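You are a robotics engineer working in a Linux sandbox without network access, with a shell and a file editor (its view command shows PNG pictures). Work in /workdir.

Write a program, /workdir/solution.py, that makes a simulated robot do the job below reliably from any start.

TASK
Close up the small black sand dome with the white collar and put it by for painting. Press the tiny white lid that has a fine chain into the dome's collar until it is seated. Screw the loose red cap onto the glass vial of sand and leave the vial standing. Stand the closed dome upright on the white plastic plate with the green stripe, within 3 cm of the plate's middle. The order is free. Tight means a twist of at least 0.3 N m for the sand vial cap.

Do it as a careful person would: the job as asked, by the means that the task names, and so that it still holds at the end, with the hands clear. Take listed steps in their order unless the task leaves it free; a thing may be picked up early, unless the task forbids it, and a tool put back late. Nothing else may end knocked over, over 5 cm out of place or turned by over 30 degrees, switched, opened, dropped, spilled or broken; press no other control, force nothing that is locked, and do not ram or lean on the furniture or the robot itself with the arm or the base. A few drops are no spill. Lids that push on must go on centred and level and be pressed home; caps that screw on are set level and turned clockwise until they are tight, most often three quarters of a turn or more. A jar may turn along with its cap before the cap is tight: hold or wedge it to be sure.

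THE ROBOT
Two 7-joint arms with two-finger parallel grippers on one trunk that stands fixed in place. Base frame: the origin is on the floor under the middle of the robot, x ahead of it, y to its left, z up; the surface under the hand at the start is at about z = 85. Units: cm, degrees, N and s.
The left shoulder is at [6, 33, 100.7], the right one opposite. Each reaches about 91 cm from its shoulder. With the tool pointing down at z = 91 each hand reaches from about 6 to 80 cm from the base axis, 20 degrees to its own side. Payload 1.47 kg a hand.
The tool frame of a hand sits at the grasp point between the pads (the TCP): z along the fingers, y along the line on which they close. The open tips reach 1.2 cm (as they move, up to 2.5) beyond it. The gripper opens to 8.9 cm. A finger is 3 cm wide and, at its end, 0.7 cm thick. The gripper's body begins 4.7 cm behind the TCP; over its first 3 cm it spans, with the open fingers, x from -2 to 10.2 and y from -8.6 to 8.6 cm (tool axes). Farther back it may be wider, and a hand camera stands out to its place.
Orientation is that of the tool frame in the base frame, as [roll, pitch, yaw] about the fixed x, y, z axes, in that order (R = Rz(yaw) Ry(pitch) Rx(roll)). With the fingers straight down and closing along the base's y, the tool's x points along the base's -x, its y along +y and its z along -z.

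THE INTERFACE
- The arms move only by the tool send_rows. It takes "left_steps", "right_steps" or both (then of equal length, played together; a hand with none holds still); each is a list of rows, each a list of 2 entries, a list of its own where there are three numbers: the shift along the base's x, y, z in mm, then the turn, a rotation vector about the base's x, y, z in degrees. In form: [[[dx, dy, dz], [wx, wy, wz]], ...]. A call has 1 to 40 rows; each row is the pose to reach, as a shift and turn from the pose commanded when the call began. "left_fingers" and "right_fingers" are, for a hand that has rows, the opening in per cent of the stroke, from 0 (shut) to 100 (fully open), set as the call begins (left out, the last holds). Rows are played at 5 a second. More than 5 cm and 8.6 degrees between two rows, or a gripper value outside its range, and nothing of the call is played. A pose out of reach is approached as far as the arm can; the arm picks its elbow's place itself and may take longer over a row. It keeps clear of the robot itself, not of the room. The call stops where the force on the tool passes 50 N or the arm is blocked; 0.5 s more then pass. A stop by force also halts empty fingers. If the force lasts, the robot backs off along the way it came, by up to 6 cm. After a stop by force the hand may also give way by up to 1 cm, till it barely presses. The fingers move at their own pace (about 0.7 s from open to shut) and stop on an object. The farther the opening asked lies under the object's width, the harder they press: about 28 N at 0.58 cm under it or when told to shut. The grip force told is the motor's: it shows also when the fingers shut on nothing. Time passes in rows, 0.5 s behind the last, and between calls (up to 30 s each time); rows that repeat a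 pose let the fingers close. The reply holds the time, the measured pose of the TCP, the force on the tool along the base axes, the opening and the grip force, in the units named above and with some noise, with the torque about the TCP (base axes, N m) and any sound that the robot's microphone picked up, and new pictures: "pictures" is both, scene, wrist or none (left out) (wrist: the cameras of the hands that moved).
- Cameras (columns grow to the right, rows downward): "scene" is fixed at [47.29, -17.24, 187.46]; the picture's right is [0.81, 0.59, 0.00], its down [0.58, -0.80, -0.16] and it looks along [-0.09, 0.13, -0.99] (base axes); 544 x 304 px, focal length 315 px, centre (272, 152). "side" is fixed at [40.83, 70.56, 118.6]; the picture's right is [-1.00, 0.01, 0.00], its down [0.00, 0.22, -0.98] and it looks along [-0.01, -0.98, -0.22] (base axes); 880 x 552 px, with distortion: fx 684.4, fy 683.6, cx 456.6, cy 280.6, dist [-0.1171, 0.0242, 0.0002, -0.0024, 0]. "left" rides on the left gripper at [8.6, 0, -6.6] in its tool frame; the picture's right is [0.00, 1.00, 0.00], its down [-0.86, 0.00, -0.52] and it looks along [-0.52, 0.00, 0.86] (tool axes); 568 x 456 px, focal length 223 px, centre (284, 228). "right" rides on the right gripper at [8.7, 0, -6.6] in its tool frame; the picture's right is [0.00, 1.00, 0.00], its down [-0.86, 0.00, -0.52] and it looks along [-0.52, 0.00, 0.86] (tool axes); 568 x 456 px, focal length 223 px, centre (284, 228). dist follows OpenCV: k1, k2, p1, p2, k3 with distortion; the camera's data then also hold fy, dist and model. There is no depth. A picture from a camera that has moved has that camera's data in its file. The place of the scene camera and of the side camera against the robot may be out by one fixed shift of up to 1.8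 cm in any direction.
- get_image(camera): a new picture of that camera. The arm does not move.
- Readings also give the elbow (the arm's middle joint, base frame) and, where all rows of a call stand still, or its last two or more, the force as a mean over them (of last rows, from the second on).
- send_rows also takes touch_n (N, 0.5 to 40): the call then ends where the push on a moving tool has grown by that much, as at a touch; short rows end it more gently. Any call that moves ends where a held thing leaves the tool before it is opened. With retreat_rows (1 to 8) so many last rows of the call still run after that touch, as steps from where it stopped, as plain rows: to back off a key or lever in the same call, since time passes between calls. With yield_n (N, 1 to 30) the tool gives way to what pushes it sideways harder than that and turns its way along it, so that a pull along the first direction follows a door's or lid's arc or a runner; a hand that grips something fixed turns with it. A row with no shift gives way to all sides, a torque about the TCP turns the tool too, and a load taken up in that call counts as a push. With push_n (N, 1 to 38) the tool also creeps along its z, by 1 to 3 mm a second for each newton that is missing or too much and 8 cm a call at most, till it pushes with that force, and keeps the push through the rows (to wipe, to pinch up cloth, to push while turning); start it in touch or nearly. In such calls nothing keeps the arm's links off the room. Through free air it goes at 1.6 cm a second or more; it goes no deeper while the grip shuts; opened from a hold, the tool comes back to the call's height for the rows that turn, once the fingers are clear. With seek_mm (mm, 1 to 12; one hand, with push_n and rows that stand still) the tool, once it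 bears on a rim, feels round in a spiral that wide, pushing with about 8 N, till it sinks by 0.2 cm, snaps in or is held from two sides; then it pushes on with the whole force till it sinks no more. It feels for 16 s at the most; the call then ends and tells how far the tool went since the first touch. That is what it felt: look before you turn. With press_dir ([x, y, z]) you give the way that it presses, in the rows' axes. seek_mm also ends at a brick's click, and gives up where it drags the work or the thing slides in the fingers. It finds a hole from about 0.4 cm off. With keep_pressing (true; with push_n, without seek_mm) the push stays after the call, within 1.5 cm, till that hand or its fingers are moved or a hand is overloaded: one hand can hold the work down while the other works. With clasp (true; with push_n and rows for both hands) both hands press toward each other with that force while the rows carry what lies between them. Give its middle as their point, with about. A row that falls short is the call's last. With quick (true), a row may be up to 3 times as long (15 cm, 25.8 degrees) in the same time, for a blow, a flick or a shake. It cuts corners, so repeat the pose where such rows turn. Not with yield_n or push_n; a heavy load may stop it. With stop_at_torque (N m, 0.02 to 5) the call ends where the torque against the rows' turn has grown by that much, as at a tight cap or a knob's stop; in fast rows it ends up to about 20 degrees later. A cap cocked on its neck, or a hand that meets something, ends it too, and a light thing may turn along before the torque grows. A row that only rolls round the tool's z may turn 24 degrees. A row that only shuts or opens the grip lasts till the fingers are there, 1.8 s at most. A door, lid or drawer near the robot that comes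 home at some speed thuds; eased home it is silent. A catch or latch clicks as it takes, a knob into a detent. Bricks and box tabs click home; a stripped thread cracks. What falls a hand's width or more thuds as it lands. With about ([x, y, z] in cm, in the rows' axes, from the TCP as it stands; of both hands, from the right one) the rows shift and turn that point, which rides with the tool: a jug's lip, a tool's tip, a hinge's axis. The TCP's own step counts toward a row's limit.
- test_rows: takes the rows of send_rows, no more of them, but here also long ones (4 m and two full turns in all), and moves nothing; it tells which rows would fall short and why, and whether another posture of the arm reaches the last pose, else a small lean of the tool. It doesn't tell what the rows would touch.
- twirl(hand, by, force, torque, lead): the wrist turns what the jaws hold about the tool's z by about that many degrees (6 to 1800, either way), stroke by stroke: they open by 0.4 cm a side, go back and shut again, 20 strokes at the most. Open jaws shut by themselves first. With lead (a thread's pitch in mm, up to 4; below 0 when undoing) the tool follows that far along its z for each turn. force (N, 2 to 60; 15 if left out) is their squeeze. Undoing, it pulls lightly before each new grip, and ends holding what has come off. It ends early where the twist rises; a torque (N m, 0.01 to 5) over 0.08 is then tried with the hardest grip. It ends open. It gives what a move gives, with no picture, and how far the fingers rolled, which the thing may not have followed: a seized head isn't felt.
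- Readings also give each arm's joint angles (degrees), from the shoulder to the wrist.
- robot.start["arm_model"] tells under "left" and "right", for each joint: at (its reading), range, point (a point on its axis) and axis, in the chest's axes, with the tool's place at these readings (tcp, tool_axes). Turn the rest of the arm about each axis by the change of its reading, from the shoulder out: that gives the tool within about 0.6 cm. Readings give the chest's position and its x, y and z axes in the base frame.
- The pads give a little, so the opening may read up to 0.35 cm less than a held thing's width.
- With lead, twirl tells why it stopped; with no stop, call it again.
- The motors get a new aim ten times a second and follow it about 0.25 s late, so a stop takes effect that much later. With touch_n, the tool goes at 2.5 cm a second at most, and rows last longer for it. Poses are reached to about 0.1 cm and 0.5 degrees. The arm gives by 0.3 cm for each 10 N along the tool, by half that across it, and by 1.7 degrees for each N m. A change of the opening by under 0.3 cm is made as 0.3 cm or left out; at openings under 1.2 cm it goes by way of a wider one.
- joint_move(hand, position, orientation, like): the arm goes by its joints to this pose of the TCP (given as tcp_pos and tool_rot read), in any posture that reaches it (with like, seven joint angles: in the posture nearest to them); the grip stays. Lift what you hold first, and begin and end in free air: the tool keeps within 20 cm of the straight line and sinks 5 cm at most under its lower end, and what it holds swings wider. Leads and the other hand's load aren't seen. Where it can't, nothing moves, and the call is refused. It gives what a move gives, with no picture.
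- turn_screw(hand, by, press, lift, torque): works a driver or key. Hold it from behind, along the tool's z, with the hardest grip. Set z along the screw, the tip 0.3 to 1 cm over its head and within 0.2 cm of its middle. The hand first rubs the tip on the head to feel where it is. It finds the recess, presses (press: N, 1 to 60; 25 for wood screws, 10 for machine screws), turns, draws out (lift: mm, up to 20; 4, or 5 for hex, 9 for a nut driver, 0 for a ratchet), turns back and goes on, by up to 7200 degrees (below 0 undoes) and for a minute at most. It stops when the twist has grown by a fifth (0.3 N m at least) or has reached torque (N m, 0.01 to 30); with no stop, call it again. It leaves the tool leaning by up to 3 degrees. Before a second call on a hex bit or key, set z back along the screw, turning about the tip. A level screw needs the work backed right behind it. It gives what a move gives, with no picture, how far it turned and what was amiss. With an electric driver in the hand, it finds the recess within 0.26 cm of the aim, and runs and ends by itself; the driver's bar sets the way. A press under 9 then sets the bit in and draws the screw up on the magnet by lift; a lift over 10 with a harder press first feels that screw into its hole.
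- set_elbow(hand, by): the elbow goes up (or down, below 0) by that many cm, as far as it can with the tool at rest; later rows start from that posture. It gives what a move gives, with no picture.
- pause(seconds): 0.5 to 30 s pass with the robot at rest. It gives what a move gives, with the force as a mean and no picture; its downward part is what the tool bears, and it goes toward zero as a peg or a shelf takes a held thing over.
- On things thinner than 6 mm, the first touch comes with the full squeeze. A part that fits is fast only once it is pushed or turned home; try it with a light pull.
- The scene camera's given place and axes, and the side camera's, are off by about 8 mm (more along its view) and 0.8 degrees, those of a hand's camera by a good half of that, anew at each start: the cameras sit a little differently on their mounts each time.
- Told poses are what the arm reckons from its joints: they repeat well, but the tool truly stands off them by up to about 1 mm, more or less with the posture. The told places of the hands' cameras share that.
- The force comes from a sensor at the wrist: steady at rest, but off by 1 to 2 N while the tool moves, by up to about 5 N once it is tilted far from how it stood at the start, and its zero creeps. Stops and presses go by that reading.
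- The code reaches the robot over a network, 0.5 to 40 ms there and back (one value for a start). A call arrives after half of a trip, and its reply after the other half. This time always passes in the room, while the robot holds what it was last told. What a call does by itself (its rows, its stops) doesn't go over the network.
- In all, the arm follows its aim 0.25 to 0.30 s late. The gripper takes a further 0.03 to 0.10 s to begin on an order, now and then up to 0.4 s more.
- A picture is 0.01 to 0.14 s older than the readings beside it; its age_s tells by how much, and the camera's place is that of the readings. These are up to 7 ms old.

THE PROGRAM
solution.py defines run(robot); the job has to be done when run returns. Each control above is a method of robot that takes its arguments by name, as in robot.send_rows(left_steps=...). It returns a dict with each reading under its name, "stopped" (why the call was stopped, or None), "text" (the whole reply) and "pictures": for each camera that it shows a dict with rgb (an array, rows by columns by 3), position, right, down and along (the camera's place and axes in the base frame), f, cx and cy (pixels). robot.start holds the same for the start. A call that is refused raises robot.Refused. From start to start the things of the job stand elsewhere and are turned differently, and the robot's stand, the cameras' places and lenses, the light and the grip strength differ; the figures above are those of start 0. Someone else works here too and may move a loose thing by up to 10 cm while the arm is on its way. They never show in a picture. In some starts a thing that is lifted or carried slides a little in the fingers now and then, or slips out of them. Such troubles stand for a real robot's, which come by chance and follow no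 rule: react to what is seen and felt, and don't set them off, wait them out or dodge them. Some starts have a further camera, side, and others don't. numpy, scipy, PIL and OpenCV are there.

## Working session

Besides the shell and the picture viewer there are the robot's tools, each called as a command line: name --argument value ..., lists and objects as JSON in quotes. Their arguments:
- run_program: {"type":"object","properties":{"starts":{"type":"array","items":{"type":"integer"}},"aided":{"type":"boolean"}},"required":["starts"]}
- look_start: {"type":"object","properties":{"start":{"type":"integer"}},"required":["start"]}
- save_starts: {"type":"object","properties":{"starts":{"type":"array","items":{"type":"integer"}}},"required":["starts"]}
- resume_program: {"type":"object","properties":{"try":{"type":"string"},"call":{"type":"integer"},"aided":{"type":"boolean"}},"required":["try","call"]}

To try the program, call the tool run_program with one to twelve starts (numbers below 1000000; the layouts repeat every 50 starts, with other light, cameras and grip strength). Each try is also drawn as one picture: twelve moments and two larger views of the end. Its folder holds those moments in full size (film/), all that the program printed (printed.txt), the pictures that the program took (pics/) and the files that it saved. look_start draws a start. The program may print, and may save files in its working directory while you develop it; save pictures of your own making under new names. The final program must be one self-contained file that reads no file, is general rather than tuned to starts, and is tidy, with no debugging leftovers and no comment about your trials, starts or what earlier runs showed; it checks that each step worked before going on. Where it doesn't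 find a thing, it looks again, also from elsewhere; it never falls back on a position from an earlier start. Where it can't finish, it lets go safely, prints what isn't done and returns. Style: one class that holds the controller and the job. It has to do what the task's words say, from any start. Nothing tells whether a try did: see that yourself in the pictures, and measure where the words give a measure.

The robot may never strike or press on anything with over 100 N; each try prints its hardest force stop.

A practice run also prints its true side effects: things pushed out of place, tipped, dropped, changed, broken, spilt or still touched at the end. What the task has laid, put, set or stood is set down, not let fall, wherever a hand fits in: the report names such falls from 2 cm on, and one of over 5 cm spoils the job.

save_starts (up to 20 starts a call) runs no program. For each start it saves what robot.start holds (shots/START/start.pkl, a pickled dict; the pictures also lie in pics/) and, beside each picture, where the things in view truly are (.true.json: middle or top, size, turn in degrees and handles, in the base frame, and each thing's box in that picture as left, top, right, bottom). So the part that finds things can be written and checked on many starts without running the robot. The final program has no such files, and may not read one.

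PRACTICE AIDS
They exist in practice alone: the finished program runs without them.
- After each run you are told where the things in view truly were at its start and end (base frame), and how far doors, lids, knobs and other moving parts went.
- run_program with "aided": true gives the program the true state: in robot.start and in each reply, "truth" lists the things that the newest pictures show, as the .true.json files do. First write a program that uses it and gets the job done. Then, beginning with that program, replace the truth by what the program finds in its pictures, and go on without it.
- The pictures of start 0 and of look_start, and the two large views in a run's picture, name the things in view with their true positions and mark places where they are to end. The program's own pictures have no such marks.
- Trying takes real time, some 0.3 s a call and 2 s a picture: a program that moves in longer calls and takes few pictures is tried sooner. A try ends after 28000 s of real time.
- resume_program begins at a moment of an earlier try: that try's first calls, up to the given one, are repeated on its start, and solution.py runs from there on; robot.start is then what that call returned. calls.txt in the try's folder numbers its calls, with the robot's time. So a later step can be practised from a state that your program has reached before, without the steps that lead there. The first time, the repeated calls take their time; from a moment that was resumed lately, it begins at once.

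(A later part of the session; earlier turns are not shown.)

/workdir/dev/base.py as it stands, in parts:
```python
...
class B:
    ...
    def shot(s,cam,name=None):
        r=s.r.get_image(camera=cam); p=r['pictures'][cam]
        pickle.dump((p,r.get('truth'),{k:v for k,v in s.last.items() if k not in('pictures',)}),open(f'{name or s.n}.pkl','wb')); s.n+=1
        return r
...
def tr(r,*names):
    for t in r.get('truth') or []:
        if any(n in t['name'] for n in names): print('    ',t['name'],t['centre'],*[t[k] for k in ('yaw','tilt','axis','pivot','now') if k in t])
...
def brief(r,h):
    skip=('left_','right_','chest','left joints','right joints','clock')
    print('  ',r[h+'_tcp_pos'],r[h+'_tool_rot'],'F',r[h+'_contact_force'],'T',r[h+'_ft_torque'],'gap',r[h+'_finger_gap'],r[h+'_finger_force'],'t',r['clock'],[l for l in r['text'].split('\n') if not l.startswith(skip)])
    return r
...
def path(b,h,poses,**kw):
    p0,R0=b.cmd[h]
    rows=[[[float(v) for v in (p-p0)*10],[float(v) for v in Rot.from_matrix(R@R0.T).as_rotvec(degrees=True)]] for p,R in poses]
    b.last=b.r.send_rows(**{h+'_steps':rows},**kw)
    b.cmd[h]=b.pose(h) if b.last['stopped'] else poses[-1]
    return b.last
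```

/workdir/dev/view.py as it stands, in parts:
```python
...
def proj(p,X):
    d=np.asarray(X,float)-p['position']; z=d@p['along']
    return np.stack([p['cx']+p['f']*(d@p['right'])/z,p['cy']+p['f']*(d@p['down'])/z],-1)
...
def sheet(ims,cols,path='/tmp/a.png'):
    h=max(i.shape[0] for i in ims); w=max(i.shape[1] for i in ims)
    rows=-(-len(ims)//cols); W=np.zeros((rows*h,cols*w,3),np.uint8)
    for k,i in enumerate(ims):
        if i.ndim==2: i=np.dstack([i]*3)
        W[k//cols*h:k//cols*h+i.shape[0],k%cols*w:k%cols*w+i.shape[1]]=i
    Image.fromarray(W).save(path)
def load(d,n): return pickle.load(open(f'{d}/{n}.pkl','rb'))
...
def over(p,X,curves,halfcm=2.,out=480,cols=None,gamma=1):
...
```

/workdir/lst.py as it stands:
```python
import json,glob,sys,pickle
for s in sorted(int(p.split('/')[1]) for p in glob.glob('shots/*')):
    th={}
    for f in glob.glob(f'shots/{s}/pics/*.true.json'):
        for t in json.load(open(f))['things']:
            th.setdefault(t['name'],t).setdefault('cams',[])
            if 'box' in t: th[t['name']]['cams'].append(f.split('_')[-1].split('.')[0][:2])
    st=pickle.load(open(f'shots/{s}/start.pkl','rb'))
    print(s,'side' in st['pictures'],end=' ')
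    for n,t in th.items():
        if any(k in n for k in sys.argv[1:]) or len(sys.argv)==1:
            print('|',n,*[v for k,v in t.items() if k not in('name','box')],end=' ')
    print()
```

run_program --starts '[11]' --aided true

```text
start 11: the program ran to its end; ended at 64 s after 18 calls; force stops 0; side effects: none; picture: runs/020_start11/film.png
truly, at the start (base frame, cm): sand dome middle [39.6, -3.4, 87.2], turned 10.0 degrees; sand vial middle [47.6, -8.1, 88.3], turned -149.0 degrees; styrene plate middle [36.7, -29.1, 85.2], turned 84.0 degrees; brass wire offcut middle [56.0, -3.5, 85.2], turned -88.0 degrees; sand vial cap middle [51.0, -23.0, 85.5], turned -90.0 degrees; pin vice middle [56.7, -15.3, 85.4], turned 84.0 degrees; ruled memo pad middle [64.7, 13.5, 85.2], turned -128.0 degrees; steam dome middle [69.4, 10.6, 89.4], turned -124.0 degrees; red marking pen middle [63.7, 22.6, 85.3], turned 136.0 degrees; lid chain toggle middle [66.9, 15.4, 85.6], turned to -9.2 degrees (shut 0.0, open 110.0); needle file middle [56.7, 33.5, 85.1], turned -86.0 degrees; chained dome lid middle [68.6, 16.3, 86.0], turned 19.0 degrees; glue cap middle [72.2, 18.7, 92.0], turned -78.0 degrees; fine paint brush middle [59.9, -27.3, 85.3], turned 82.0 degrees; small parts bag middle [67.4, 21.4, 85.2]; glue bottle middle [72.2, 18.7, 89.1], turned -78.0 degrees
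truly, at the end (base frame, cm): sand dome middle [39.6, -3.4, 87.2], turned 10.0 degrees; sand vial middle [47.8, -8.0, 88.3], turned -147.0 degrees; styrene plate middle [36.7, -29.1, 85.2], turned 84.0 degrees; sand vial cap middle [47.8, -8.0, 91.7], turned -90.0 degrees; brass wire offcut middle [56.0, -3.5, 85.2], turned -88.0 degrees; pin vice middle [56.7, -15.3, 85.4], turned 84.0 degrees; engine black jar lid middle [70.0, -18.0, 88.8], turned -90.0 degrees; engine black paint jar middle [70.0, -18.0, 87.0], turned -90.0 degrees; fine paint brush middle [59.9, -27.3, 85.3], turned 82.0 degrees; soft dusting brush middle [64.5, -29.0, 85.5], turned 96.0 degrees; steam dome middle [69.4, 10.6, 89.4], turned -124.0 degrees; ruled memo pad middle [64.7, 13.5, 85.2], turned -128.0 degrees; lid chain toggle middle [66.9, 15.4, 85.6], turned to -9.2 degrees (shut 0.0, open 110.0); chained dome lid middle [68.6, 16.3, 86.0], turned 19.0 degrees; cement brush cap middle [75.6, 13.7, 88.3], turned -94.0 degrees; glue cap middle [72.2, 18.7, 92.0], turned -78.0 degrees
truly, parts that move: lid chain toggle turns from 0 (shut) to 110 (open) degrees: -9.2 at the start, -9.2 to -9.2 on the way, -9.2 at the end
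     sand vial [47.6, -8.1, 88.3] -149.0 0
     sand vial cap [51.0, -23.0, 85.5] -90.0 0
{'name': 'sand vial', 'centre': [47.6, -8.1, 88.3], 'size': [2.8, 2.8, 6.6], 'yaw': -149.0, 'tilt': 0, 'foot_top_z': [85.0, 91.6]}
{'name': 'sand vial cap', 'centre': [51.0, -23.0, 85.5], 'size': [2.9, 2.9, 1.1], 'yaw': -90.0, 'tilt': 0, 'foot_top_z': [85.0, 86.1]}
   [50.96, -22.99, 87.68] [-179.9, 0.0, -179.8] F [-0.1, 0.0, -0.1] T [-0.01, -0.01, 0.0] gap 2.92 16.5 t 8.5 []
     sand vial [47.6, -8.1, 88.3] -149.0 0
     sand vial cap [51.0, -23.1, 94.9] -90.0 0
     sand vial [47.6, -8.1, 88.3] -149.0 0
     sand vial cap [47.7, -8.2, 94.4] -90.0 0
   [47.62, -8.07, 93.81] [-179.9, 0.0, -179.8] F [0.4, -0.1, 0.0] T [-0.01, 0.03, 0.0] gap 2.92 16.6 t 16.0 ["stopped in row 16 (right hand): the force on the tool changed by as much as was asked; the commanded pose now lies on the row's line, as far along as the tool got"]
     sand vial [47.7, -8.2, 88.3] -150.0 0
     sand vial cap [47.7, -8.2, 91.7] -90.0 0
   [47.58, -8.02, 93.84] [-179.8, 0.1, 0.1] F [0.1, 0.0, 0.2] T [0.01, 0.02, 0.0] gap 4.43 0.0 t 34.9 ['fingers rolled: 360.0', 'strokes: 3']
.8, 0.1, 0.1]
right_contact_force: [0.1, 0.0, 0.2]
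right_mean force: [0.0, -0.06, 0.15]
right_ft_torque: [0.01, 0.02, 0.0]
right_finger_gap: 4.43
right_finger_force: 0.0
right_joint angles: [65.4, 5.5, -35.5, 116.4, 4.0, 59.1, 27.9]
right_elbow: [11.71, -27.8, 129.5]
chest position: [-0.0, -0.0, 100.7]
chest axes: [[1.0, 0.0, 0.0], [0.0, 1.0, 0.0], [0.0, 0.0, 1.0]]
fingers rolled: 360.0
strokes: 3
     sand vial [47.7, -8.2, 88.3] -147.0 0
     sand vial cap [47.7, -8.2, 91.7] -90.0 0
   [47.7, -7.95, 93.81] [-179.5, 0.1, 0.1] F [-0.1, 0.0, -0.1] T [0.01, -0.01, 0.0] gap 4.43 0.1 t 62.8 ['fingers rolled: 360.0', 'strokes: 4']
.1, 0.1]
right_contact_force: [-0.1, 0.0, -0.1]
right_mean force: [-0.16, 0.08, 0.21]
right_ft_torque: [0.01, -0.01, 0.0]
right_finger_gap: 4.43
right_finger_force: 0.1
right_joint angles: [45.0, 4.8, -14.6, 116.3, 2.0, 58.9, 29.3]
right_elbow: [12.29, -28.61, 129.5]
chest position: [-0.0, -0.0, 100.7]
chest axes: [[1.0, 0.0, 0.0], [0.0, 1.0, 0.0], [0.0, 0.0, 1.0]]
fingers rolled: 360.0
strokes: 4
     sand vial [47.8, -8.0, 88.3] -147.0 0
     sand vial cap [47.8, -8.0, 91.7] -90.0 0
     sand vial [47.8, -8.0, 88.3] -147.0 0
     sand vial cap [47.8, -8.0, 91.7] -90.0 0
```

```bash
cd /workdir; cat runs/020_start11/calls.txt | cut -c1-150; cat > /tmp/v.py <<'E'
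import sys; sys.path.insert(0,'dev')
from view import *; from ba import corrected
ims=[]
for n,X in ((0,[47.6,-8.1,88.5]),(0,[51,-23,85.5]),(1,[51,-23,85.5]),(3,[47.6,-8.1,91]),(4,[47.6,-8.1,90]),(5,[47.6,-8.1,90]),(6,[47.6,-8.1,90]),(7,[47.6,-8.1,90])):
    p,t,L=load('runs/020_start11',n)
    ims.append(over(p,X,[],halfcm=4.5,out=400))
sheet(ims,4)
E
python3 /tmp/v.py
```

```text
1 2.5 s send_rows
2 4.6 s send_rows
3 4.6 s get_image
4 6.6 s send_rows
5 6.6 s get_image
6 8.5 s send_rows
7 10.2 s send_rows
8 10.2 s get_image
9 12.4 s send_rows
10 12.4 s get_image
11 16.0 s send_rows
12 16.0 s get_image
13 34.9 s twirl
14 34.9 s get_image
15 62.8 s twirl
16 62.8 s get_image
17 64.1 s send_rows
18 64.1 s get_image
```

View /tmp/a.png

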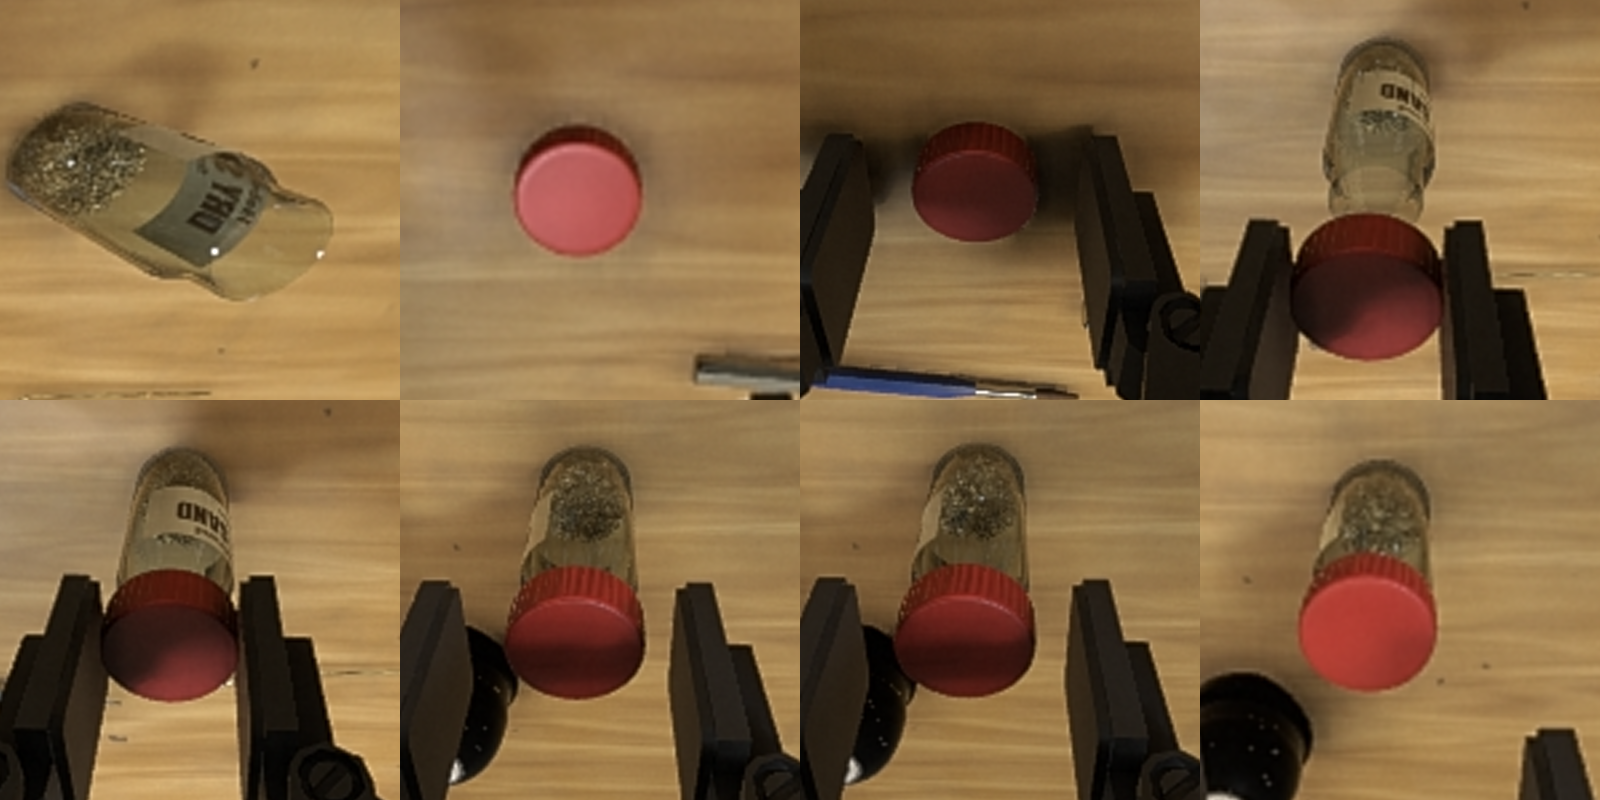

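```bash
cd /workdir; cat > dev/e16.py <<'E'
def run(robot):
    b=B(robot); Z=np.array([0,0,1.]); h='right'
    print([l for l in b.last['text'].split('\n') if 'allow' in l],b.last['right_joint angles'])
    def turn(a,n=6,**k):
        b.last=brief(robot.send_rows(right_steps=[[[0,0,0],[0,0,-a*i/n]] for i in range(1,n+1)],**k),h); tr(b.shot(h),'vial')
    turn(40); turn(40,push_n=5); turn(40,push_n=15); turn(40,push_n=30); turn(40,push_n=15); turn(40,push_n=15)
E
cat dev/base.py dev/e16.py > solution.py
```

```text
(no output)
```

resume_program --try "runs/020_start11" --call 11 --aided true

```text
start 11: the program ran to its end; ended at 27 s after 12 calls; force stops 0; side effects: sand vial is still touched; sand vial/cap is still touched; picture: runs/021_start11/film.png
truly, at the start (base frame, cm): sand dome middle [39.6, -3.4, 87.2], turned 10.0 degrees; sand vial middle [47.6, -8.1, 88.3], turned -149.0 degrees; styrene plate middle [36.7, -29.1, 85.2], turned 84.0 degrees; brass wire offcut middle [56.0, -3.5, 85.2], turned -88.0 degrees; sand vial cap middle [51.0, -23.0, 85.5], turned -90.0 degrees; pin vice middle [56.7, -15.3, 85.4], turned 84.0 degrees; ruled memo pad middle [64.7, 13.5, 85.2], turned -128.0 degrees; steam dome middle [69.4, 10.6, 89.4], turned -124.0 degrees; red marking pen middle [63.7, 22.6, 85.3], turned 136.0 degrees; lid chain toggle middle [66.9, 15.4, 85.6], turned to -9.2 degrees (shut 0.0, open 110.0); needle file middle [56.7, 33.5, 85.1], turned -86.0 degrees; chained dome lid middle [68.6, 16.3, 86.0], turned 19.0 degrees; glue cap middle [72.2, 18.7, 92.0], turned -78.0 degrees; fine paint brush middle [59.9, -27.3, 85.3], turned 82.0 degrees; small parts bag middle [67.4, 21.4, 85.2]; glue bottle middle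 [72.2, 18.7, 89.1], turned -78.0 degrees
truly, at the end (base frame, cm): sand dome middle [39.6, -3.4, 87.2], turned 10.0 degrees; sand vial middle [47.8, -7.9, 88.3], turned 126.0 degrees; styrene plate middle [36.7, -29.1, 85.2], turned 84.0 degrees; sand vial cap middle [47.8, -7.9, 91.5], turned 42.0 degrees; brass wire offcut middle [56.0, -3.5, 85.2], turned -88.0 degrees; pin vice middle [56.7, -15.3, 85.4], turned 84.0 degrees; engine black jar lid middle [70.0, -18.0, 88.8], turned -90.0 degrees; fine paint brush middle [59.9, -27.3, 85.3], turned 82.0 degrees; engine black paint jar middle [70.0, -18.0, 87.0], turned -90.0 degrees; soft dusting brush middle [64.5, -29.0, 85.5], turned 96.0 degrees; ruled memo pad middle [64.7, 13.5, 85.2], turned -128.0 degrees; steam dome middle [69.4, 10.6, 89.4], turned -124.0 degrees; lid chain toggle middle [66.9, 15.4, 85.6], turned to -9.2 degrees (shut 0.0, open 110.0); chained dome lid middle [68.6, 16.3, 86.0], turned 19.0 degrees; red marking pen middle [63.7, 22.6, 85.3], turned 136.0 degrees; cement brush cap middle [75.6, 13.7, 88.3], turned -94.0 degrees
truly, parts that move: lid chain toggle turns from 0 (shut) to 110 (open) degrees: -9.2 at the start, -9.2 to -9.2 on the way, -9.2 at the end
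["right joints allow a turn about the tool's z of: [360.0, -20.0]"] [74.9, 6.4, -45.3, 116.4, 5.2, 59.2, -153.2]
   [47.63, -8.11, 93.82] [-179.8, 0.2, 140.2] F [-0.1, 0.0, 0.2] T [-0.02, -0.01, 0.0] gap 2.92 15.8 t 17.7 []
     sand vial [47.7, -8.2, 88.3] 171.0 0
     sand vial cap [47.7, -8.2, 91.7] -130.0 0
   [47.74, -8.05, 93.78] [-180.0, 0.0, 100.0] F [-0.3, -0.8, 5.6] T [-0.05, 0.02, 0.02] gap 2.92 16.8 t 19.6 []
     sand vial [47.8, -8.2, 88.3] 159.0 0
     sand vial cap [47.8, -8.1, 91.7] -170.0 0
   [47.83, -7.99, 93.71] [179.9, -0.6, 60.0] F [-0.3, -0.9, 13.2] T [-0.04, -0.03, 0.03] gap 2.92 17.0 t 21.3 []
     sand vial [47.8, -8.1, 88.3] 158.0 1
     sand vial cap [47.8, -8.1, 91.6] 150.0 1
   [47.98, -7.93, 92.3] [-179.8, -0.7, 19.9] F [-0.1, -1.0, 19.4] T [-0.03, 0.05, 0.01] gap 2.84 15.8 t 23.1 []
     sand vial [47.8, -8.1, 88.3] 156.0 0
     sand vial cap [47.9, -8.0, 91.6] 120.0 0
   [47.89, -7.99, 92.07] [-179.3, -0.4, -19.9] F [1.7, -0.9, 13.2] T [-0.12, -0.01, 0.03] gap 2.84 14.7 t 24.8 []
     sand vial [47.8, -8.0, 88.3] 143.0 0
     sand vial cap [47.8, -8.0, 91.5] 82.0 0
   [47.91, -8.01, 91.96] [-179.4, 0.2, -59.9] F [-1.2, -1.0, 15.6] T [-0.04, 0.08, 0.04] gap 2.84 14.9 t 26.6 []
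     sand vial [47.8, -7.9, 88.3] 126.0 0
     sand vial cap [47.8, -7.9, 91.5] 42.0 0
```

```bash
cd /workdir; ls runs/003_start11 runs/004_start0 runs/005_start11| tr '\n' ' '; cat dev/e1.py dev/e2.py dev/e3.py; cat > /tmp/v.py <<'E'
import sys,glob; sys.path.insert(0,'dev')
from view import *; from ba import corrected
ims=[]
for d in ('runs/003_start11','runs/004_start0','runs/005_start11'):
  for f in sorted(glob.glob(d+'/*.pkl')):
    p,t,L=pickle.load(open(f,'rb'))
    X=np.array([68,16.3,86.]); u,v=proj(p,X); z=(X-p['position'])@p['along']
    if z>0 and 0<u<568 and 0<v<456 and p['f']<260:
        print(f,np.round(p['position'],1),round(np.linalg.norm(X-p['position']),1))
        ims.append(over(p,X,[],halfcm=4,out=320))
sheet(ims[:20],5)
E
python3 /tmp/v.py
```

```text
runs/003_start11: 0.pkl 1.pkl 10.pkl 2.pkl 3.pkl 4.pkl 5.pkl 6.pkl 7.pkl 8.pkl 9.pkl calls.txt film film.png pics printed.txt solution.py  runs/004_start0: 0.pkl 1.pkl 2.pkl 3.pkl 4.pkl 5.pkl calls.txt film film.png pics printed.txt solution.py  runs/005_start11: 0.pkl 1.pkl 2.pkl 3.pkl 4.pkl 5.pkl 6.pkl 7.pkl 8.pkl 9.pkl calls.txt film film.png pics printed.txt solution.py def run(robot):
    b=B(robot)
    lid=np.array([68.6,16.3,86.0])
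    b.move('left',[55,16,108],down(0,10),fingers=100)
    r=b.shot('left'); print(r['text']); print(r.keys()); print(r.get('truth'))
    b.move('left',[62,17,100],down(0,10)); b.shot('left')
    b.move('left',[66,17,98],down(0,0)); b.shot('left')
    b.move('left',[68.6,17,98],down(-45,0)); b.shot('left')
    b.move('left',[68.6,17,98],down(-90,0)); b.shot('left')
    b.move('left',[68.6,17,98],down(45,0)); b.shot('left')
    b.move('left',[68.6,17,98],down(0,0)); 
    b.move('left',[65,17,95],down(0,30)); b.shot('left')
    print(b.last['text'])
    b.move('left',[50,5,105],down(0,0));
    b.move('left',[39.6,-3.4,93],down(0,0)); b.shot('left')
    b.move('left',[46,-8.1,95],down(0,0)); b.shot('left')
    b.move('left',[46,10,105],down(0,0));
    b.move('right',[50,-23,90],down(0,0)); b.shot('right')
    b.move('right',[40,-29,100],down(0,0)); b.shot('right')
def run(robot):
    b=B(robot)
    b.move('left',[41,30,108],down(0,0),fingers=16); b.shot('side'); b.shot('left')
    b.move('left',[41,30,108],down(90,0),fingers=16); b.shot('side')
    b.move('left',[41,30,108],down(90,0),fingers=40,hold=5); b.shot('side')
    b.move('left',[41,30,108],down(90,0),fingers=100,hold=5); b.shot('side')
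    b.move('left',[41,30,108],down(0,0),fingers=0,hold=5); b.shot('left')
    print(b.last['text'])
    r=robot.test_rows(left_steps=[[[300,0,-200],[0,0,0]],[[400,0,-200],[0,0,0]],[[500,0,-200],[0,0,0]]]); print(r)
def run(robot):
    b=B(robot)
    F=np.array([68.6,16.5,86.1])
    R=rz(9)@ry(-2)@rx(-62)@down(90)
    L=np.array([-1.5+.35,0,tipz(1.4)-.55]); T=F-R@L
    b.move('left',[55,20,108],down(90),fingers=pc(1.9))
    b.move('left',T+[-6,0,14],R)
    b.move('left',T+[-1,0,6],R)
    b.move('left',T+[0,0,1.0],R,step=1,touch_n=3)
    b.move('left',T+[0,0,-.4],R,step=.1,touch_n=2); b.shot('left')
    b.move('left',b.pose('left')[0]+[0,0,.03],R)
    b.move('left',None,None,fingers=pc(1.25),hold=5); b.shot('left')
    b.move('left',T+[0,0,2],R,step=.5); b.shot('left')
    b.move('left',T+[-6,0,8],R,step=2); b.shot('left')
    a=np.array([.05,.97,.22]); a=R.T@unit(a)
    w=np.cross(R@a,[0,0,1]); R2=Rot.from_rotvec(unit(w)*np.arccos((R@a)[2])).as_matrix()@R
    P=np.array([50,8,97.])
    b.move('left',P-R2@L,R2,step=2,ang=5,hold=5); b.shot('left'); b.shot('side')
    print(b.last['left_joint angles'],b.last['left_elbow'])
runs/003_start11/0.pkl [ 45.3  16.  113.1] 35.3
runs/003_start11/1.pkl [ 52.2  16.9 105. ] 24.7
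runs/003_start11/10.pkl [ 31.3 -29.1 106.6] 61.8
runs/003_start11/2.pkl [ 57.2  16.9 104.6] 21.5
runs/003_start11/3.pkl [ 61.2  22.2 104.6] 20.7
runs/003_start11/4.pkl [ 61.2  22.4 104.6] 20.7
runs/003_start11/5.pkl [ 62.4  10.8 104.6] 20.2
runs/003_start11/6.pkl [54.1 16.9 96.4] 17.4
runs/003_start11/7.pkl [30.9 -3.5 99.6] 44.2
runs/003_start11/8.pkl [ 37.3  -8.2 101.7] 42.2
runs/004_start0/1.pkl [ 32.3  30.1 114.6] 47.8
runs/004_start0/5.pkl [ 32.4  30.  114.7] 47.8
runs/005_start11/0.pkl [ 61.4  18.9 113. ] 27.9
runs/005_start11/1.pkl [ 66.3  19.1 105. ] 19.3
runs/005_start11/2.pkl [ 67.3  19.2 100.5] 14.8
runs/005_start11/3.pkl [67.4 19.  99.1] 13.4
runs/005_start11/5.pkl [67.4 19.  99.1] 13.4
runs/005_start11/6.pkl [ 67.4  19.  101. ] 15.3
runs/005_start11/7.pkl [ 61.3  19.1 107. ] 22.2
runs/005_start11/8.pkl [ 48.   -4.  102.4] 32.9
```

View /tmp/a.png

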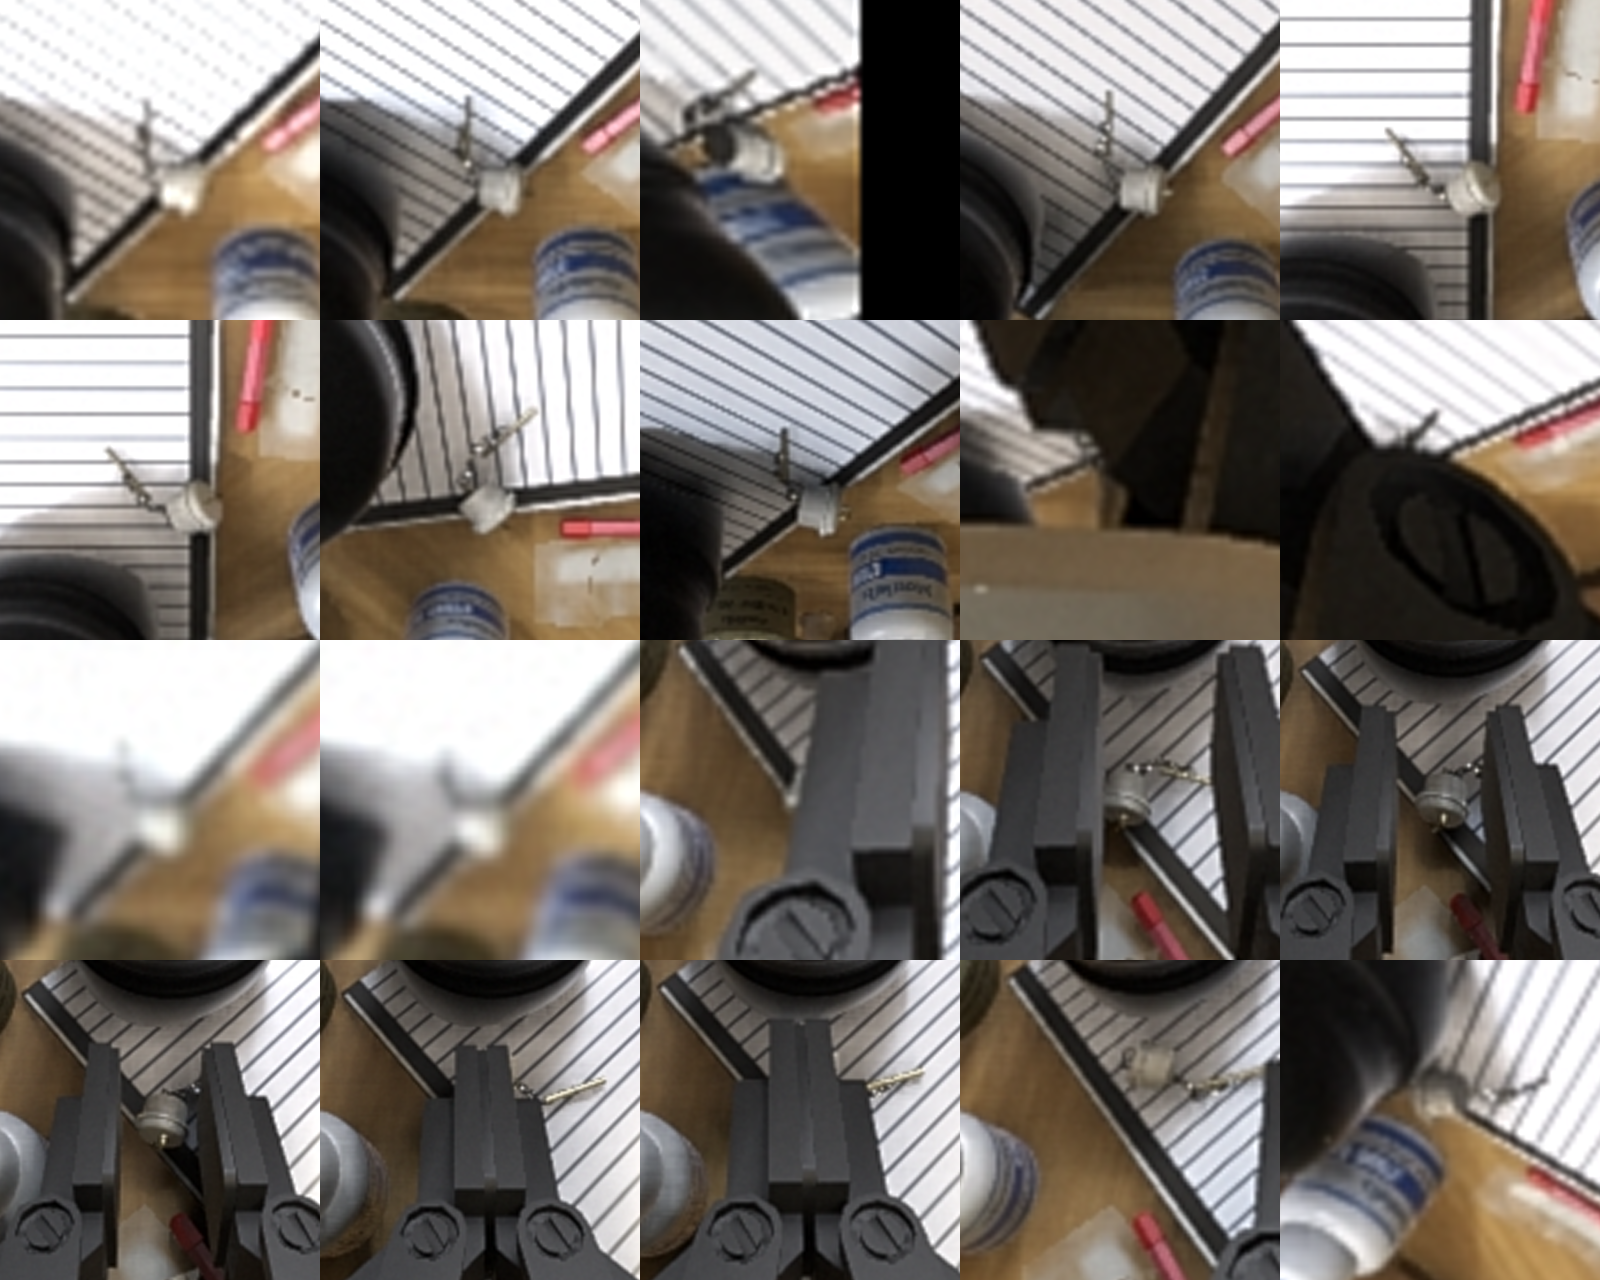

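```bash
cd /workdir; python3 lst.py "chained" "sand" "styrene" | sed 's/ | sanding block[^|]*//' | cut -c1-420
```

```text
0 True | sand dome [36.9, 5.0, 87.2] [4.5, 4.5, 4.4] -89.0 0 [85.0, 89.4] ['si', 'sc', 'ri', 'le'] | sand vial [33.6, -18.5, 88.3] [2.8, 2.8, 6.6] 174.0 0 [85.0, 91.6] ['si', 'sc', 'ri', 'le'] | styrene plate [45.9, -35.5, 85.2] [12.0, 8.4, 0.4] 99.0 0 [85.0, 85.4] ['si', 'sc', 'ri', 'le'] | sand vial cap [51.0, -23.0, 85.5] [2.9, 2.9, 1.1] -90.0 0 [85.0, 86.1] ['si', 'sc', 'ri', 'le']
1 True | sand dome [55.9, 11.8, 87.2] [4.5, 4.5, 4.4] -68.0 0 [85.0, 89.4] ['si', 'sc', 'ri', 'le'] | sand vial [49.5, -14.3, 88.3] [2.8, 2.8, 6.6] 123.0 0 [85.0, 91.6] ['si', 'sc', 'ri', 'le'] | styrene plate [42.0, 5.5, 85.2] [12.0, 8.4, 0.4] 64.0 0 [85.0, 85.4] ['si', 'sc', 'ri', 'le'] | sand vial cap [56.0, -13.0, 85.5] [2.9, 2.9, 1.1] -90.0 0 [85.0, 86.1] ['si', 'sc', 'ri', 'le']
2 True | sand dome [37.4, 6.8, 87.2] [4.5, 4.5, 4.4] 75.0 0 [85.0, 89.4] ['si', 'sc', 'ri', 'le'] | sand vial [48.3, -4.7, 88.3] [2.8, 2.8, 6.6] -24.0 0 [85.0, 91.6] ['si', 'sc', 'ri', 'le'] | styrene plate [46.0, -32.0, 85.2] [12.0, 8.4, 0.4] -2.0 0 [85.0, 85.4] ['si', 'sc', 'ri', 'le'] | sand vial cap [51.0, -23.0, 85.5] [2.9, 2.9, 1.1] -90.0 0 [85.0, 86.1] ['si', 'sc', 'ri', 'le'] | chained dome lid [68.6, 16.3, 8
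3 True | sand dome [52.6, 8.5, 87.2] [4.5, 4.5, 4.4] 170.0 0 [85.0, 89.4] ['si', 'sc', 'ri', 'le'] | sand vial [38.4, 4.2, 88.3] [2.8, 2.8, 6.6] 139.0 0 [85.0, 91.6] ['si', 'sc', 'ri', 'le'] | styrene plate [40.7, -6.3, 85.2] [12.0, 8.4, 0.4] 110.0 0 [85.0, 85.4] ['si', 'sc', 'ri', 'le'] | sand vial cap [56.0, -13.0, 85.5] [2.9, 2.9, 1.1] -90.0 0 [85.0, 86.1] ['si', 'sc', 'ri', 'le'] 
4 True | sand dome [54.8, 8.5, 87.2] [4.5, 4.5, 4.4] -120.0 0 [85.0, 89.4] ['si', 'sc', 'ri', 'le'] | sand vial [42.8, -21.9, 88.3] [2.8, 2.8, 6.6] 72.0 0 [85.0, 91.6] ['si', 'sc', 'ri', 'le'] | styrene plate [44.4, -5.7, 85.2] [12.0, 8.4, 0.4] 5.0 0 [85.0, 85.4] ['si', 'sc', 'ri', 'le'] | sand vial cap [56.0, -18.0, 85.5] [2.9, 2.9, 1.1] -90.0 0 [85.0, 86.1] ['si', 'sc', 'ri', 'le'] 
5 True | sand dome [57.2, -5.8, 87.2] [4.5, 4.5, 4.4] 63.0 0 [85.0, 89.4] ['si', 'sc', 'ri', 'le'] | sand vial [51.2, -13.2, 88.3] [2.8, 2.8, 6.6] -29.0 0 [85.0, 91.6] ['si', 'sc', 'ri', 'le'] | styrene plate [44.3, -27.5, 85.2] [12.0, 8.4, 0.4] -175.0 0 [85.0, 85.4] ['si', 'sc', 'ri', 'le'] | sand vial cap [56.0, -23.0, 85.5] [2.9, 2.9, 1.1] -90.0 0 [85.0, 86.1] ['si', 'sc', 'ri', 'le'] 
6 True | sand dome [52.3, 4.6, 87.2] [4.5, 4.5, 4.4] -109.0 0 [85.0, 89.4] ['si', 'sc', 'ri', 'le'] | sand vial [41.9, 1.8, 88.3] [2.8, 2.8, 6.6] 29.0 0 [85.0, 91.6] ['si', 'sc', 'ri', 'le'] | styrene plate [35.5, 14.5, 85.2] [12.0, 8.4, 0.4] -54.0 0 [85.0, 85.4] ['si', 'sc', 'ri', 'le'] | sand vial cap [51.0, -13.0, 85.5] [2.9, 2.9, 1.1] -90.0 0 [85.0, 86.1] ['si', 'sc', 'ri', 'le'] 
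7 True | sand dome [46.4, -1.7, 87.2] [4.5, 4.5, 4.4] -150.0 0 [85.0, 89.4] ['si', 'sc', 'ri', 'le'] | sand vial [47.5, 5.9, 88.3] [2.8, 2.8, 6.6] 42.0 0 [85.0, 91.6] ['si', 'sc', 'ri', 'le'] | styrene plate [47.7, -21.4, 85.2] [12.0, 8.4, 0.4] -87.0 0 [85.0, 85.4] ['si', 'sc', 'ri', 'le'] | sand vial cap [56.0, -18.0, 85.5] [2.9, 2.9, 1.1] -90.0 0 [85.0, 86.1] ['si', 'sc', 'ri', 'le'] 
8 True | sand dome [38.4, -0.3, 87.2] [4.5, 4.5, 4.4] 150.0 0 [85.0, 89.4] ['si', 'sc', 'ri', 'le'] | sand vial [45.3, 1.3, 88.3] [2.8, 2.8, 6.6] -165.0 0 [85.0, 91.6] ['si', 'sc', 'ri', 'le'] | styrene plate [33.8, -26.3, 85.2] [12.0, 8.4, 0.4] 89.0 0 [85.0, 85.4] ['si', 'sc', 'ri', 'le'] | sand vial cap [51.0, -23.0, 85.5] [2.9, 2.9, 1.1] -90.0 0 [85.0, 86.1] ['si', 'sc', 'ri', 'le'] 
9 True | sand dome [38.9, 7.4, 87.2] [4.5, 4.5, 4.4] -53.0 0 [85.0, 89.4] ['si', 'sc', 'ri', 'le'] | sand vial [51.8, -17.5, 88.3] [2.8, 2.8, 6.6] -66.0 0 [85.0, 91.6] ['si', 'sc', 'ri', 'le'] | styrene plate [46.0, -33.7, 85.2] [12.0, 8.4, 0.4] -55.0 0 [85.0, 85.4] ['si', 'sc', 'ri', 'le'] | sand vial cap [51.0, -23.0, 85.5] [2.9, 2.9, 1.1] -90.0 0 [85.0, 86.1] ['si', 'sc', 'ri', 'le'] | chained dome lid [68.6, 16.3
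10 True | sand dome [49.4, 4.7, 87.2] [4.5, 4.5, 4.4] 146.0 0 [85.0, 89.4] ['si', 'sc', 'ri', 'le'] | sand vial [53.0, -12.8, 88.3] [2.8, 2.8, 6.6] 22.0 0 [85.0, 91.6] ['si', 'ri', 'le'] | styrene plate [50.4, -31.8, 85.2] [12.0, 8.4, 0.4] -170.0 0 [85.0, 85.4] ['si', 'sc', 'ri', 'le'] | sand vial cap [56.0, -23.0, 85.5] [2.9, 2.9, 1.1] -90.0 0 [85.0, 86.1] ['si', 'sc', 'ri', 'le'] 
11 True | sand dome [39.6, -3.4, 87.2] [4.5, 4.5, 4.4] 10.0 0 [85.0, 89.4] ['si', 'sc', 'ri', 'le'] | sand vial [47.6, -8.1, 88.3] [2.8, 2.8, 6.6] -149.0 0 [85.0, 91.6] ['si', 'sc', 'ri', 'le'] | styrene plate [36.7, -29.1, 85.2] [12.0, 8.4, 0.4] 84.0 0 [85.0, 85.4] ['si', 'sc', 'ri', 'le'] | sand vial cap [51.0, -23.0, 85.5] [2.9, 2.9, 1.1] -90.0 0 [85.0, 86.1] ['si', 'sc', 'ri', 'le'] | chained dome lid [68.6, 16.3
12 True | sand dome [38.4, 14.4, 87.2] [4.5, 4.5, 4.4] 119.0 0 [85.0, 89.4] ['si', 'sc', 'ri', 'le'] | sand vial [43.5, 1.6, 88.3] [2.8, 2.8, 6.6] 83.0 0 [85.0, 91.6] ['si', 'sc', 'ri', 'le'] | styrene plate [36.2, -10.4, 85.2] [12.0, 8.4, 0.4] -174.0 0 [85.0, 85.4] ['si', 'sc', 'ri', 'le'] | sand vial cap [51.0, -13.0, 85.5] [2.9, 2.9, 1.1] -90.0 0 [85.0, 86.1] ['si', 'sc', 'ri', 'le'] | chained dome lid [68.6, 26.3
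13 True | sand dome [43.7, -2.2, 87.2] [4.5, 4.5, 4.4] -51.0 0 [85.0, 89.4] ['si', 'sc', 'ri', 'le'] | sand vial [38.8, -17.7, 88.3] [2.8, 2.8, 6.6] -37.0 0 [85.0, 91.6] ['si', 'sc', 'ri', 'le'] | styrene plate [40.7, -28.8, 85.2] [12.0, 8.4, 0.4] -92.0 0 [85.0, 85.4] ['si', 'sc', 'ri', 'le'] | chained dome lid [68.6, 21.3, 86.0] [1.4, 1.4, 1.7] 19.0 76 [84.9, 87.2] ['si', 'le'] | sand vial cap [51.0, -18.0, 85.5] [2
14 True | sand dome [31.0, 1.3, 87.2] [4.5, 4.5, 4.4] -70.0 0 [85.0, 89.4] ['si', 'sc', 'ri', 'le'] | sand vial [34.0, -19.1, 88.3] [2.8, 2.8, 6.6] 54.0 0 [85.0, 91.6] ['si', 'sc', 'ri', 'le'] | styrene plate [36.2, -12.1, 85.2] [12.0, 8.4, 0.4] -3.0 0 [85.0, 85.4] ['si', 'sc', 'ri', 'le'] | sand vial cap [46.0, -23.0, 85.5] [2.9, 2.9, 1.1] -90.0 0 [85.0, 86.1] ['si', 'sc', 'ri', 'le']| chained dome lid [63.6, 16.3, 
15 True | sand dome [45.1, -0.7, 87.2] [4.5, 4.5, 4.4] -54.0 0 [85.0, 89.4] ['si', 'sc', 'ri', 'le'] | sand vial [54.5, -1.6, 88.3] [2.8, 2.8, 6.6] 179.0 0 [85.0, 91.6] ['si', 'sc', 'ri', 'le'] | styrene plate [42.5, -34.1, 85.2] [12.0, 8.4, 0.4] -8.0 0 [85.0, 85.4] ['si', 'sc', 'ri', 'le'] | sand vial cap [56.0, -18.0, 85.5] [2.9, 2.9, 1.1] -90.0 0 [85.0, 86.1] ['si', 'sc', 'ri', 'le'] | chained dome lid [73.6, 21.3
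16 True | sand dome [41.8, -5.2, 87.2] [4.5, 4.5, 4.4] 130.0 0 [85.0, 89.4] ['si', 'sc', 'ri', 'le'] | sand vial [51.0, 12.7, 88.3] [2.8, 2.8, 6.6] -172.0 0 [85.0, 91.6] ['si', 'sc', 'ri', 'le'] | styrene plate [38.7, -17.4, 85.2] [12.0, 8.4, 0.4] -2.0 0 [85.0, 85.4] ['si', 'sc', 'ri', 'le'] | sand vial cap [51.0, -23.0, 85.5] [2.9, 2.9, 1.1] -90.0 0 [85.0, 86.1] ['si', 'ri', 'le'] | chained dome lid [68.6, 16.3, 86.
17 True | sand dome [44.7, 7.1, 87.2] [4.5, 4.5, 4.4] -101.0 0 [85.0, 89.4] ['si', 'sc', 'ri', 'le'] | sand vial [58.1, 7.2, 88.3] [2.8, 2.8, 6.6] 52.0 0 [85.0, 91.6] ['si', 'sc', 'ri', 'le'] | styrene plate [43.6, -17.9, 85.2] [12.0, 8.4, 0.4] 31.0 0 [85.0, 85.4] ['si', 'sc', 'ri', 'le'] | sand vial cap [56.0, -23.0, 85.5] [2.9, 2.9, 1.1] -90.0 0 [85.0, 86.1] ['si', 'sc', 'ri', 'le'] | chained dome lid [73.6, 16.3, 
18 True | sand dome [40.3, 7.2, 87.2] [4.5, 4.5, 4.4] -152.0 0 [85.0, 89.4] ['si', 'sc', 'ri', 'le'] | sand vial [56.3, -30.1, 88.3] [2.8, 2.8, 6.6] -57.0 0 [85.0, 91.6] ['si', 'sc', 'ri', 'le'] | styrene plate [43.5, -34.0, 85.2] [12.0, 8.4, 0.4] -87.0 0 [85.0, 85.4] ['si', 'sc', 'ri', 'le'] | sand vial cap [56.0, -23.0, 85.5] [2.9, 2.9, 1.1] -90.0 0 [85.0, 86.1] ['si', 'sc', 'ri', 'le'] 
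19 True | sand dome [41.2, 9.4, 87.2] [4.5, 4.5, 4.4] -169.0 0 [85.0, 89.4] ['si', 'sc', 'ri', 'le'] | sand vial [46.1, 17.9, 88.3] [2.8, 2.8, 6.6] 99.0 0 [85.0, 91.6] ['si', 'sc', 'ri', 'le'] | styrene plate [42.3, -8.2, 85.2] [12.0, 8.4, 0.4] -163.0 0 [85.0, 85.4] ['si', 'sc', 'ri', 'le'] | sand vial cap [51.0, -18.0, 85.5] [2.9, 2.9, 1.1] -90.0 0 [85.0, 86.1] ['si', 'sc', 'ri', 'le'] 
20 True | sand dome [43.5, -0.6, 87.2] [4.5, 4.5, 4.4] -80.0 0 [85.0, 89.4] ['si', 'sc', 'ri', 'le'] | sand vial [50.1, -30.8, 88.3] [2.8, 2.8, 6.6] -161.0 0 [85.0, 91.6] ['si', 'sc', 'ri', 'le'] | styrene plate [39.8, -38.4, 85.2] [12.0, 8.4, 0.4] 166.0 0 [85.0, 85.4] ['si', 'sc', 'ri', 'le'] | sand vial cap [51.0, -23.0, 85.5] [2.9, 2.9, 1.1] -90.0 0 [85.0, 86.1] ['si', 'sc', 'ri', 'le'] 
21 True | sand dome [44.2, 6.0, 87.2] [4.5, 4.5, 4.4] -97.0 0 [85.0, 89.4] ['si', 'sc', 'ri', 'le'] | sand vial [51.4, -17.8, 88.3] [2.8, 2.8, 6.6] 148.0 0 [85.0, 91.6] ['si', 'sc', 'ri', 'le'] | styrene plate [34.9, -20.3, 85.2] [12.0, 8.4, 0.4] 62.0 0 [85.0, 85.4] ['si', 'sc', 'ri', 'le'] | sand vial cap [51.0, -13.0, 85.5] [2.9, 2.9, 1.1] -90.0 0 [85.0, 86.1] ['si', 'sc', 'ri', 'le'] 
22 True | sand dome [45.0, -11.7, 87.2] [4.5, 4.5, 4.4] 112.0 0 [85.0, 89.4] ['si', 'sc', 'ri', 'le'] | sand vial [43.0, -21.8, 88.3] [2.8, 2.8, 6.6] 51.0 0 [85.0, 91.6] ['si', 'sc', 'ri', 'le'] | styrene plate [36.9, 1.2, 85.2] [12.0, 8.4, 0.4] 113.0 0 [85.0, 85.4] ['si', 'sc', 'ri', 'le'] | sand vial cap [51.0, -23.0, 85.5] [2.9, 2.9, 1.1] -90.0 0 [85.0, 86.1] ['si', 'sc', 'ri', 'le'] 
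23 True | sand dome [36.7, 10.9, 87.2] [4.5, 4.5, 4.4] 145.0 0 [85.0, 89.4] ['si', 'sc', 'ri', 'le'] | sand vial [51.9, -27.5, 88.3] [2.8, 2.8, 6.6] 21.0 0 [85.0, 91.6] ['si', 'sc', 'ri', 'le'] | styrene plate [37.0, -11.6, 85.2] [12.0, 8.4, 0.4] 8.0 0 [85.0, 85.4] ['si', 'sc', 'ri', 'le'] | sand vial cap [51.0, -18.0, 85.5] [2.9, 2.9, 1.1] -90.0 0 [85.0, 86.1] ['si', 'sc', 'ri', 'le']| chained dome lid [68.6, 21.3, 
24 True | sand dome [48.0, 8.1, 87.2] [4.5, 4.5, 4.4] 169.0 0 [85.0, 89.4] ['si', 'sc', 'ri', 'le'] | sand vial [31.6, 8.1, 88.3] [2.8, 2.8, 6.6] 35.0 0 [85.0, 91.6] ['si', 'sc', 'ri', 'le'] | styrene plate [48.0, -24.0, 85.2] [12.0, 8.4, 0.4] 117.0 0 [85.0, 85.4] ['si', 'sc', 'ri', 'le'] | sand vial cap [51.0, -13.0, 85.5] [2.9, 2.9, 1.1] -90.0 0 [85.0, 86.1] ['si', 'sc', 'ri', 'le'] 
25 True | sand dome [46.4, 2.1, 87.2] [4.5, 4.5, 4.4] -80.0 0 [85.0, 89.4] ['si', 'sc', 'ri', 'le'] | sand vial [47.6, 13.3, 88.3] [2.8, 2.8, 6.6] -93.0 0 [85.0, 91.6] ['si', 'sc', 'ri', 'le'] | styrene plate [34.7, -28.1, 85.2] [12.0, 8.4, 0.4] 5.0 0 [85.0, 85.4] ['si', 'sc', 'ri'] | sand vial cap [51.0, -23.0, 85.5] [2.9, 2.9, 1.1] -90.0 0 [85.0, 86.1] ['si', 'sc', 'ri', 'le'] | chained dome lid [68.6, 16.3, 86.0] 
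26 True | sand dome [34.3, -0.4, 87.2] [4.5, 4.5, 4.4] 158.0 0 [85.0, 89.4] ['si', 'sc', 'ri', 'le'] | sand vial [31.6, 10.3, 88.3] [2.8, 2.8, 6.6] 170.0 0 [85.0, 91.6] ['si', 'sc', 'ri', 'le'] | styrene plate [34.1, -23.0, 85.2] [12.0, 8.4, 0.4] -141.0 0 [85.0, 85.4] ['si', 'sc', 'ri', 'le'] | sand vial cap [46.0, -18.0, 85.5] [2.9, 2.9, 1.1] -90.0 0 [85.0, 86.1] ['si', 'sc', 'ri', 'le']
27 True | sand dome [51.5, -11.8, 87.2] [4.5, 4.5, 4.4] 143.0 0 [85.0, 89.4] ['si', 'sc', 'ri', 'le'] | sand vial [57.3, 8.0, 88.3] [2.8, 2.8, 6.6] -102.0 0 [85.0, 91.6] ['si', 'sc', 'ri', 'le'] | styrene plate [40.8, -7.1, 85.2] [12.0, 8.4, 0.4] 173.0 0 [85.0, 85.4] ['si', 'sc', 'ri', 'le'] | sand vial cap [56.0, -23.0, 85.5] [2.9, 2.9, 1.1] -90.0 0 [85.0, 86.1] ['si', 'sc', 'ri', 'le'] 
28 True | sand dome [45.0, 8.0, 87.2] [4.5, 4.5, 4.4] 62.0 0 [85.0, 89.4] ['si', 'sc', 'ri', 'le'] | sand vial [39.6, -17.9, 88.3] [2.8, 2.8, 6.6] 61.0 0 [85.0, 91.6] ['si', 'sc', 'ri', 'le'] | styrene plate [35.8, 8.7, 85.2] [12.0, 8.4, 0.4] -108.0 0 [85.0, 85.4] ['si', 'sc', 'ri', 'le'] | sand vial cap [51.0, -13.0, 85.5] [2.9, 2.9, 1.1] -90.0 0 [85.0, 86.1] ['si', 'sc', 'ri', 'le']
29 True | sand dome [56.2, 11.1, 87.2] [4.5, 4.5, 4.4] 106.0 0 [85.0, 89.4] ['si', 'sc', 'ri', 'le'] | sand vial [48.4, -20.7, 88.3] [2.8, 2.8, 6.6] -62.0 0 [85.0, 91.6] ['si', 'sc', 'ri', 'le'] | styrene plate [42.5, 11.6, 85.2] [12.0, 8.4, 0.4] -81.0 0 [85.0, 85.4] ['si', 'sc', 'ri', 'le'] | sand vial cap [56.0, -13.0, 85.5] [2.9, 2.9, 1.1] -90.0 0 [85.0, 86.1] ['si', 'sc', 'ri', 'le'] 
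```

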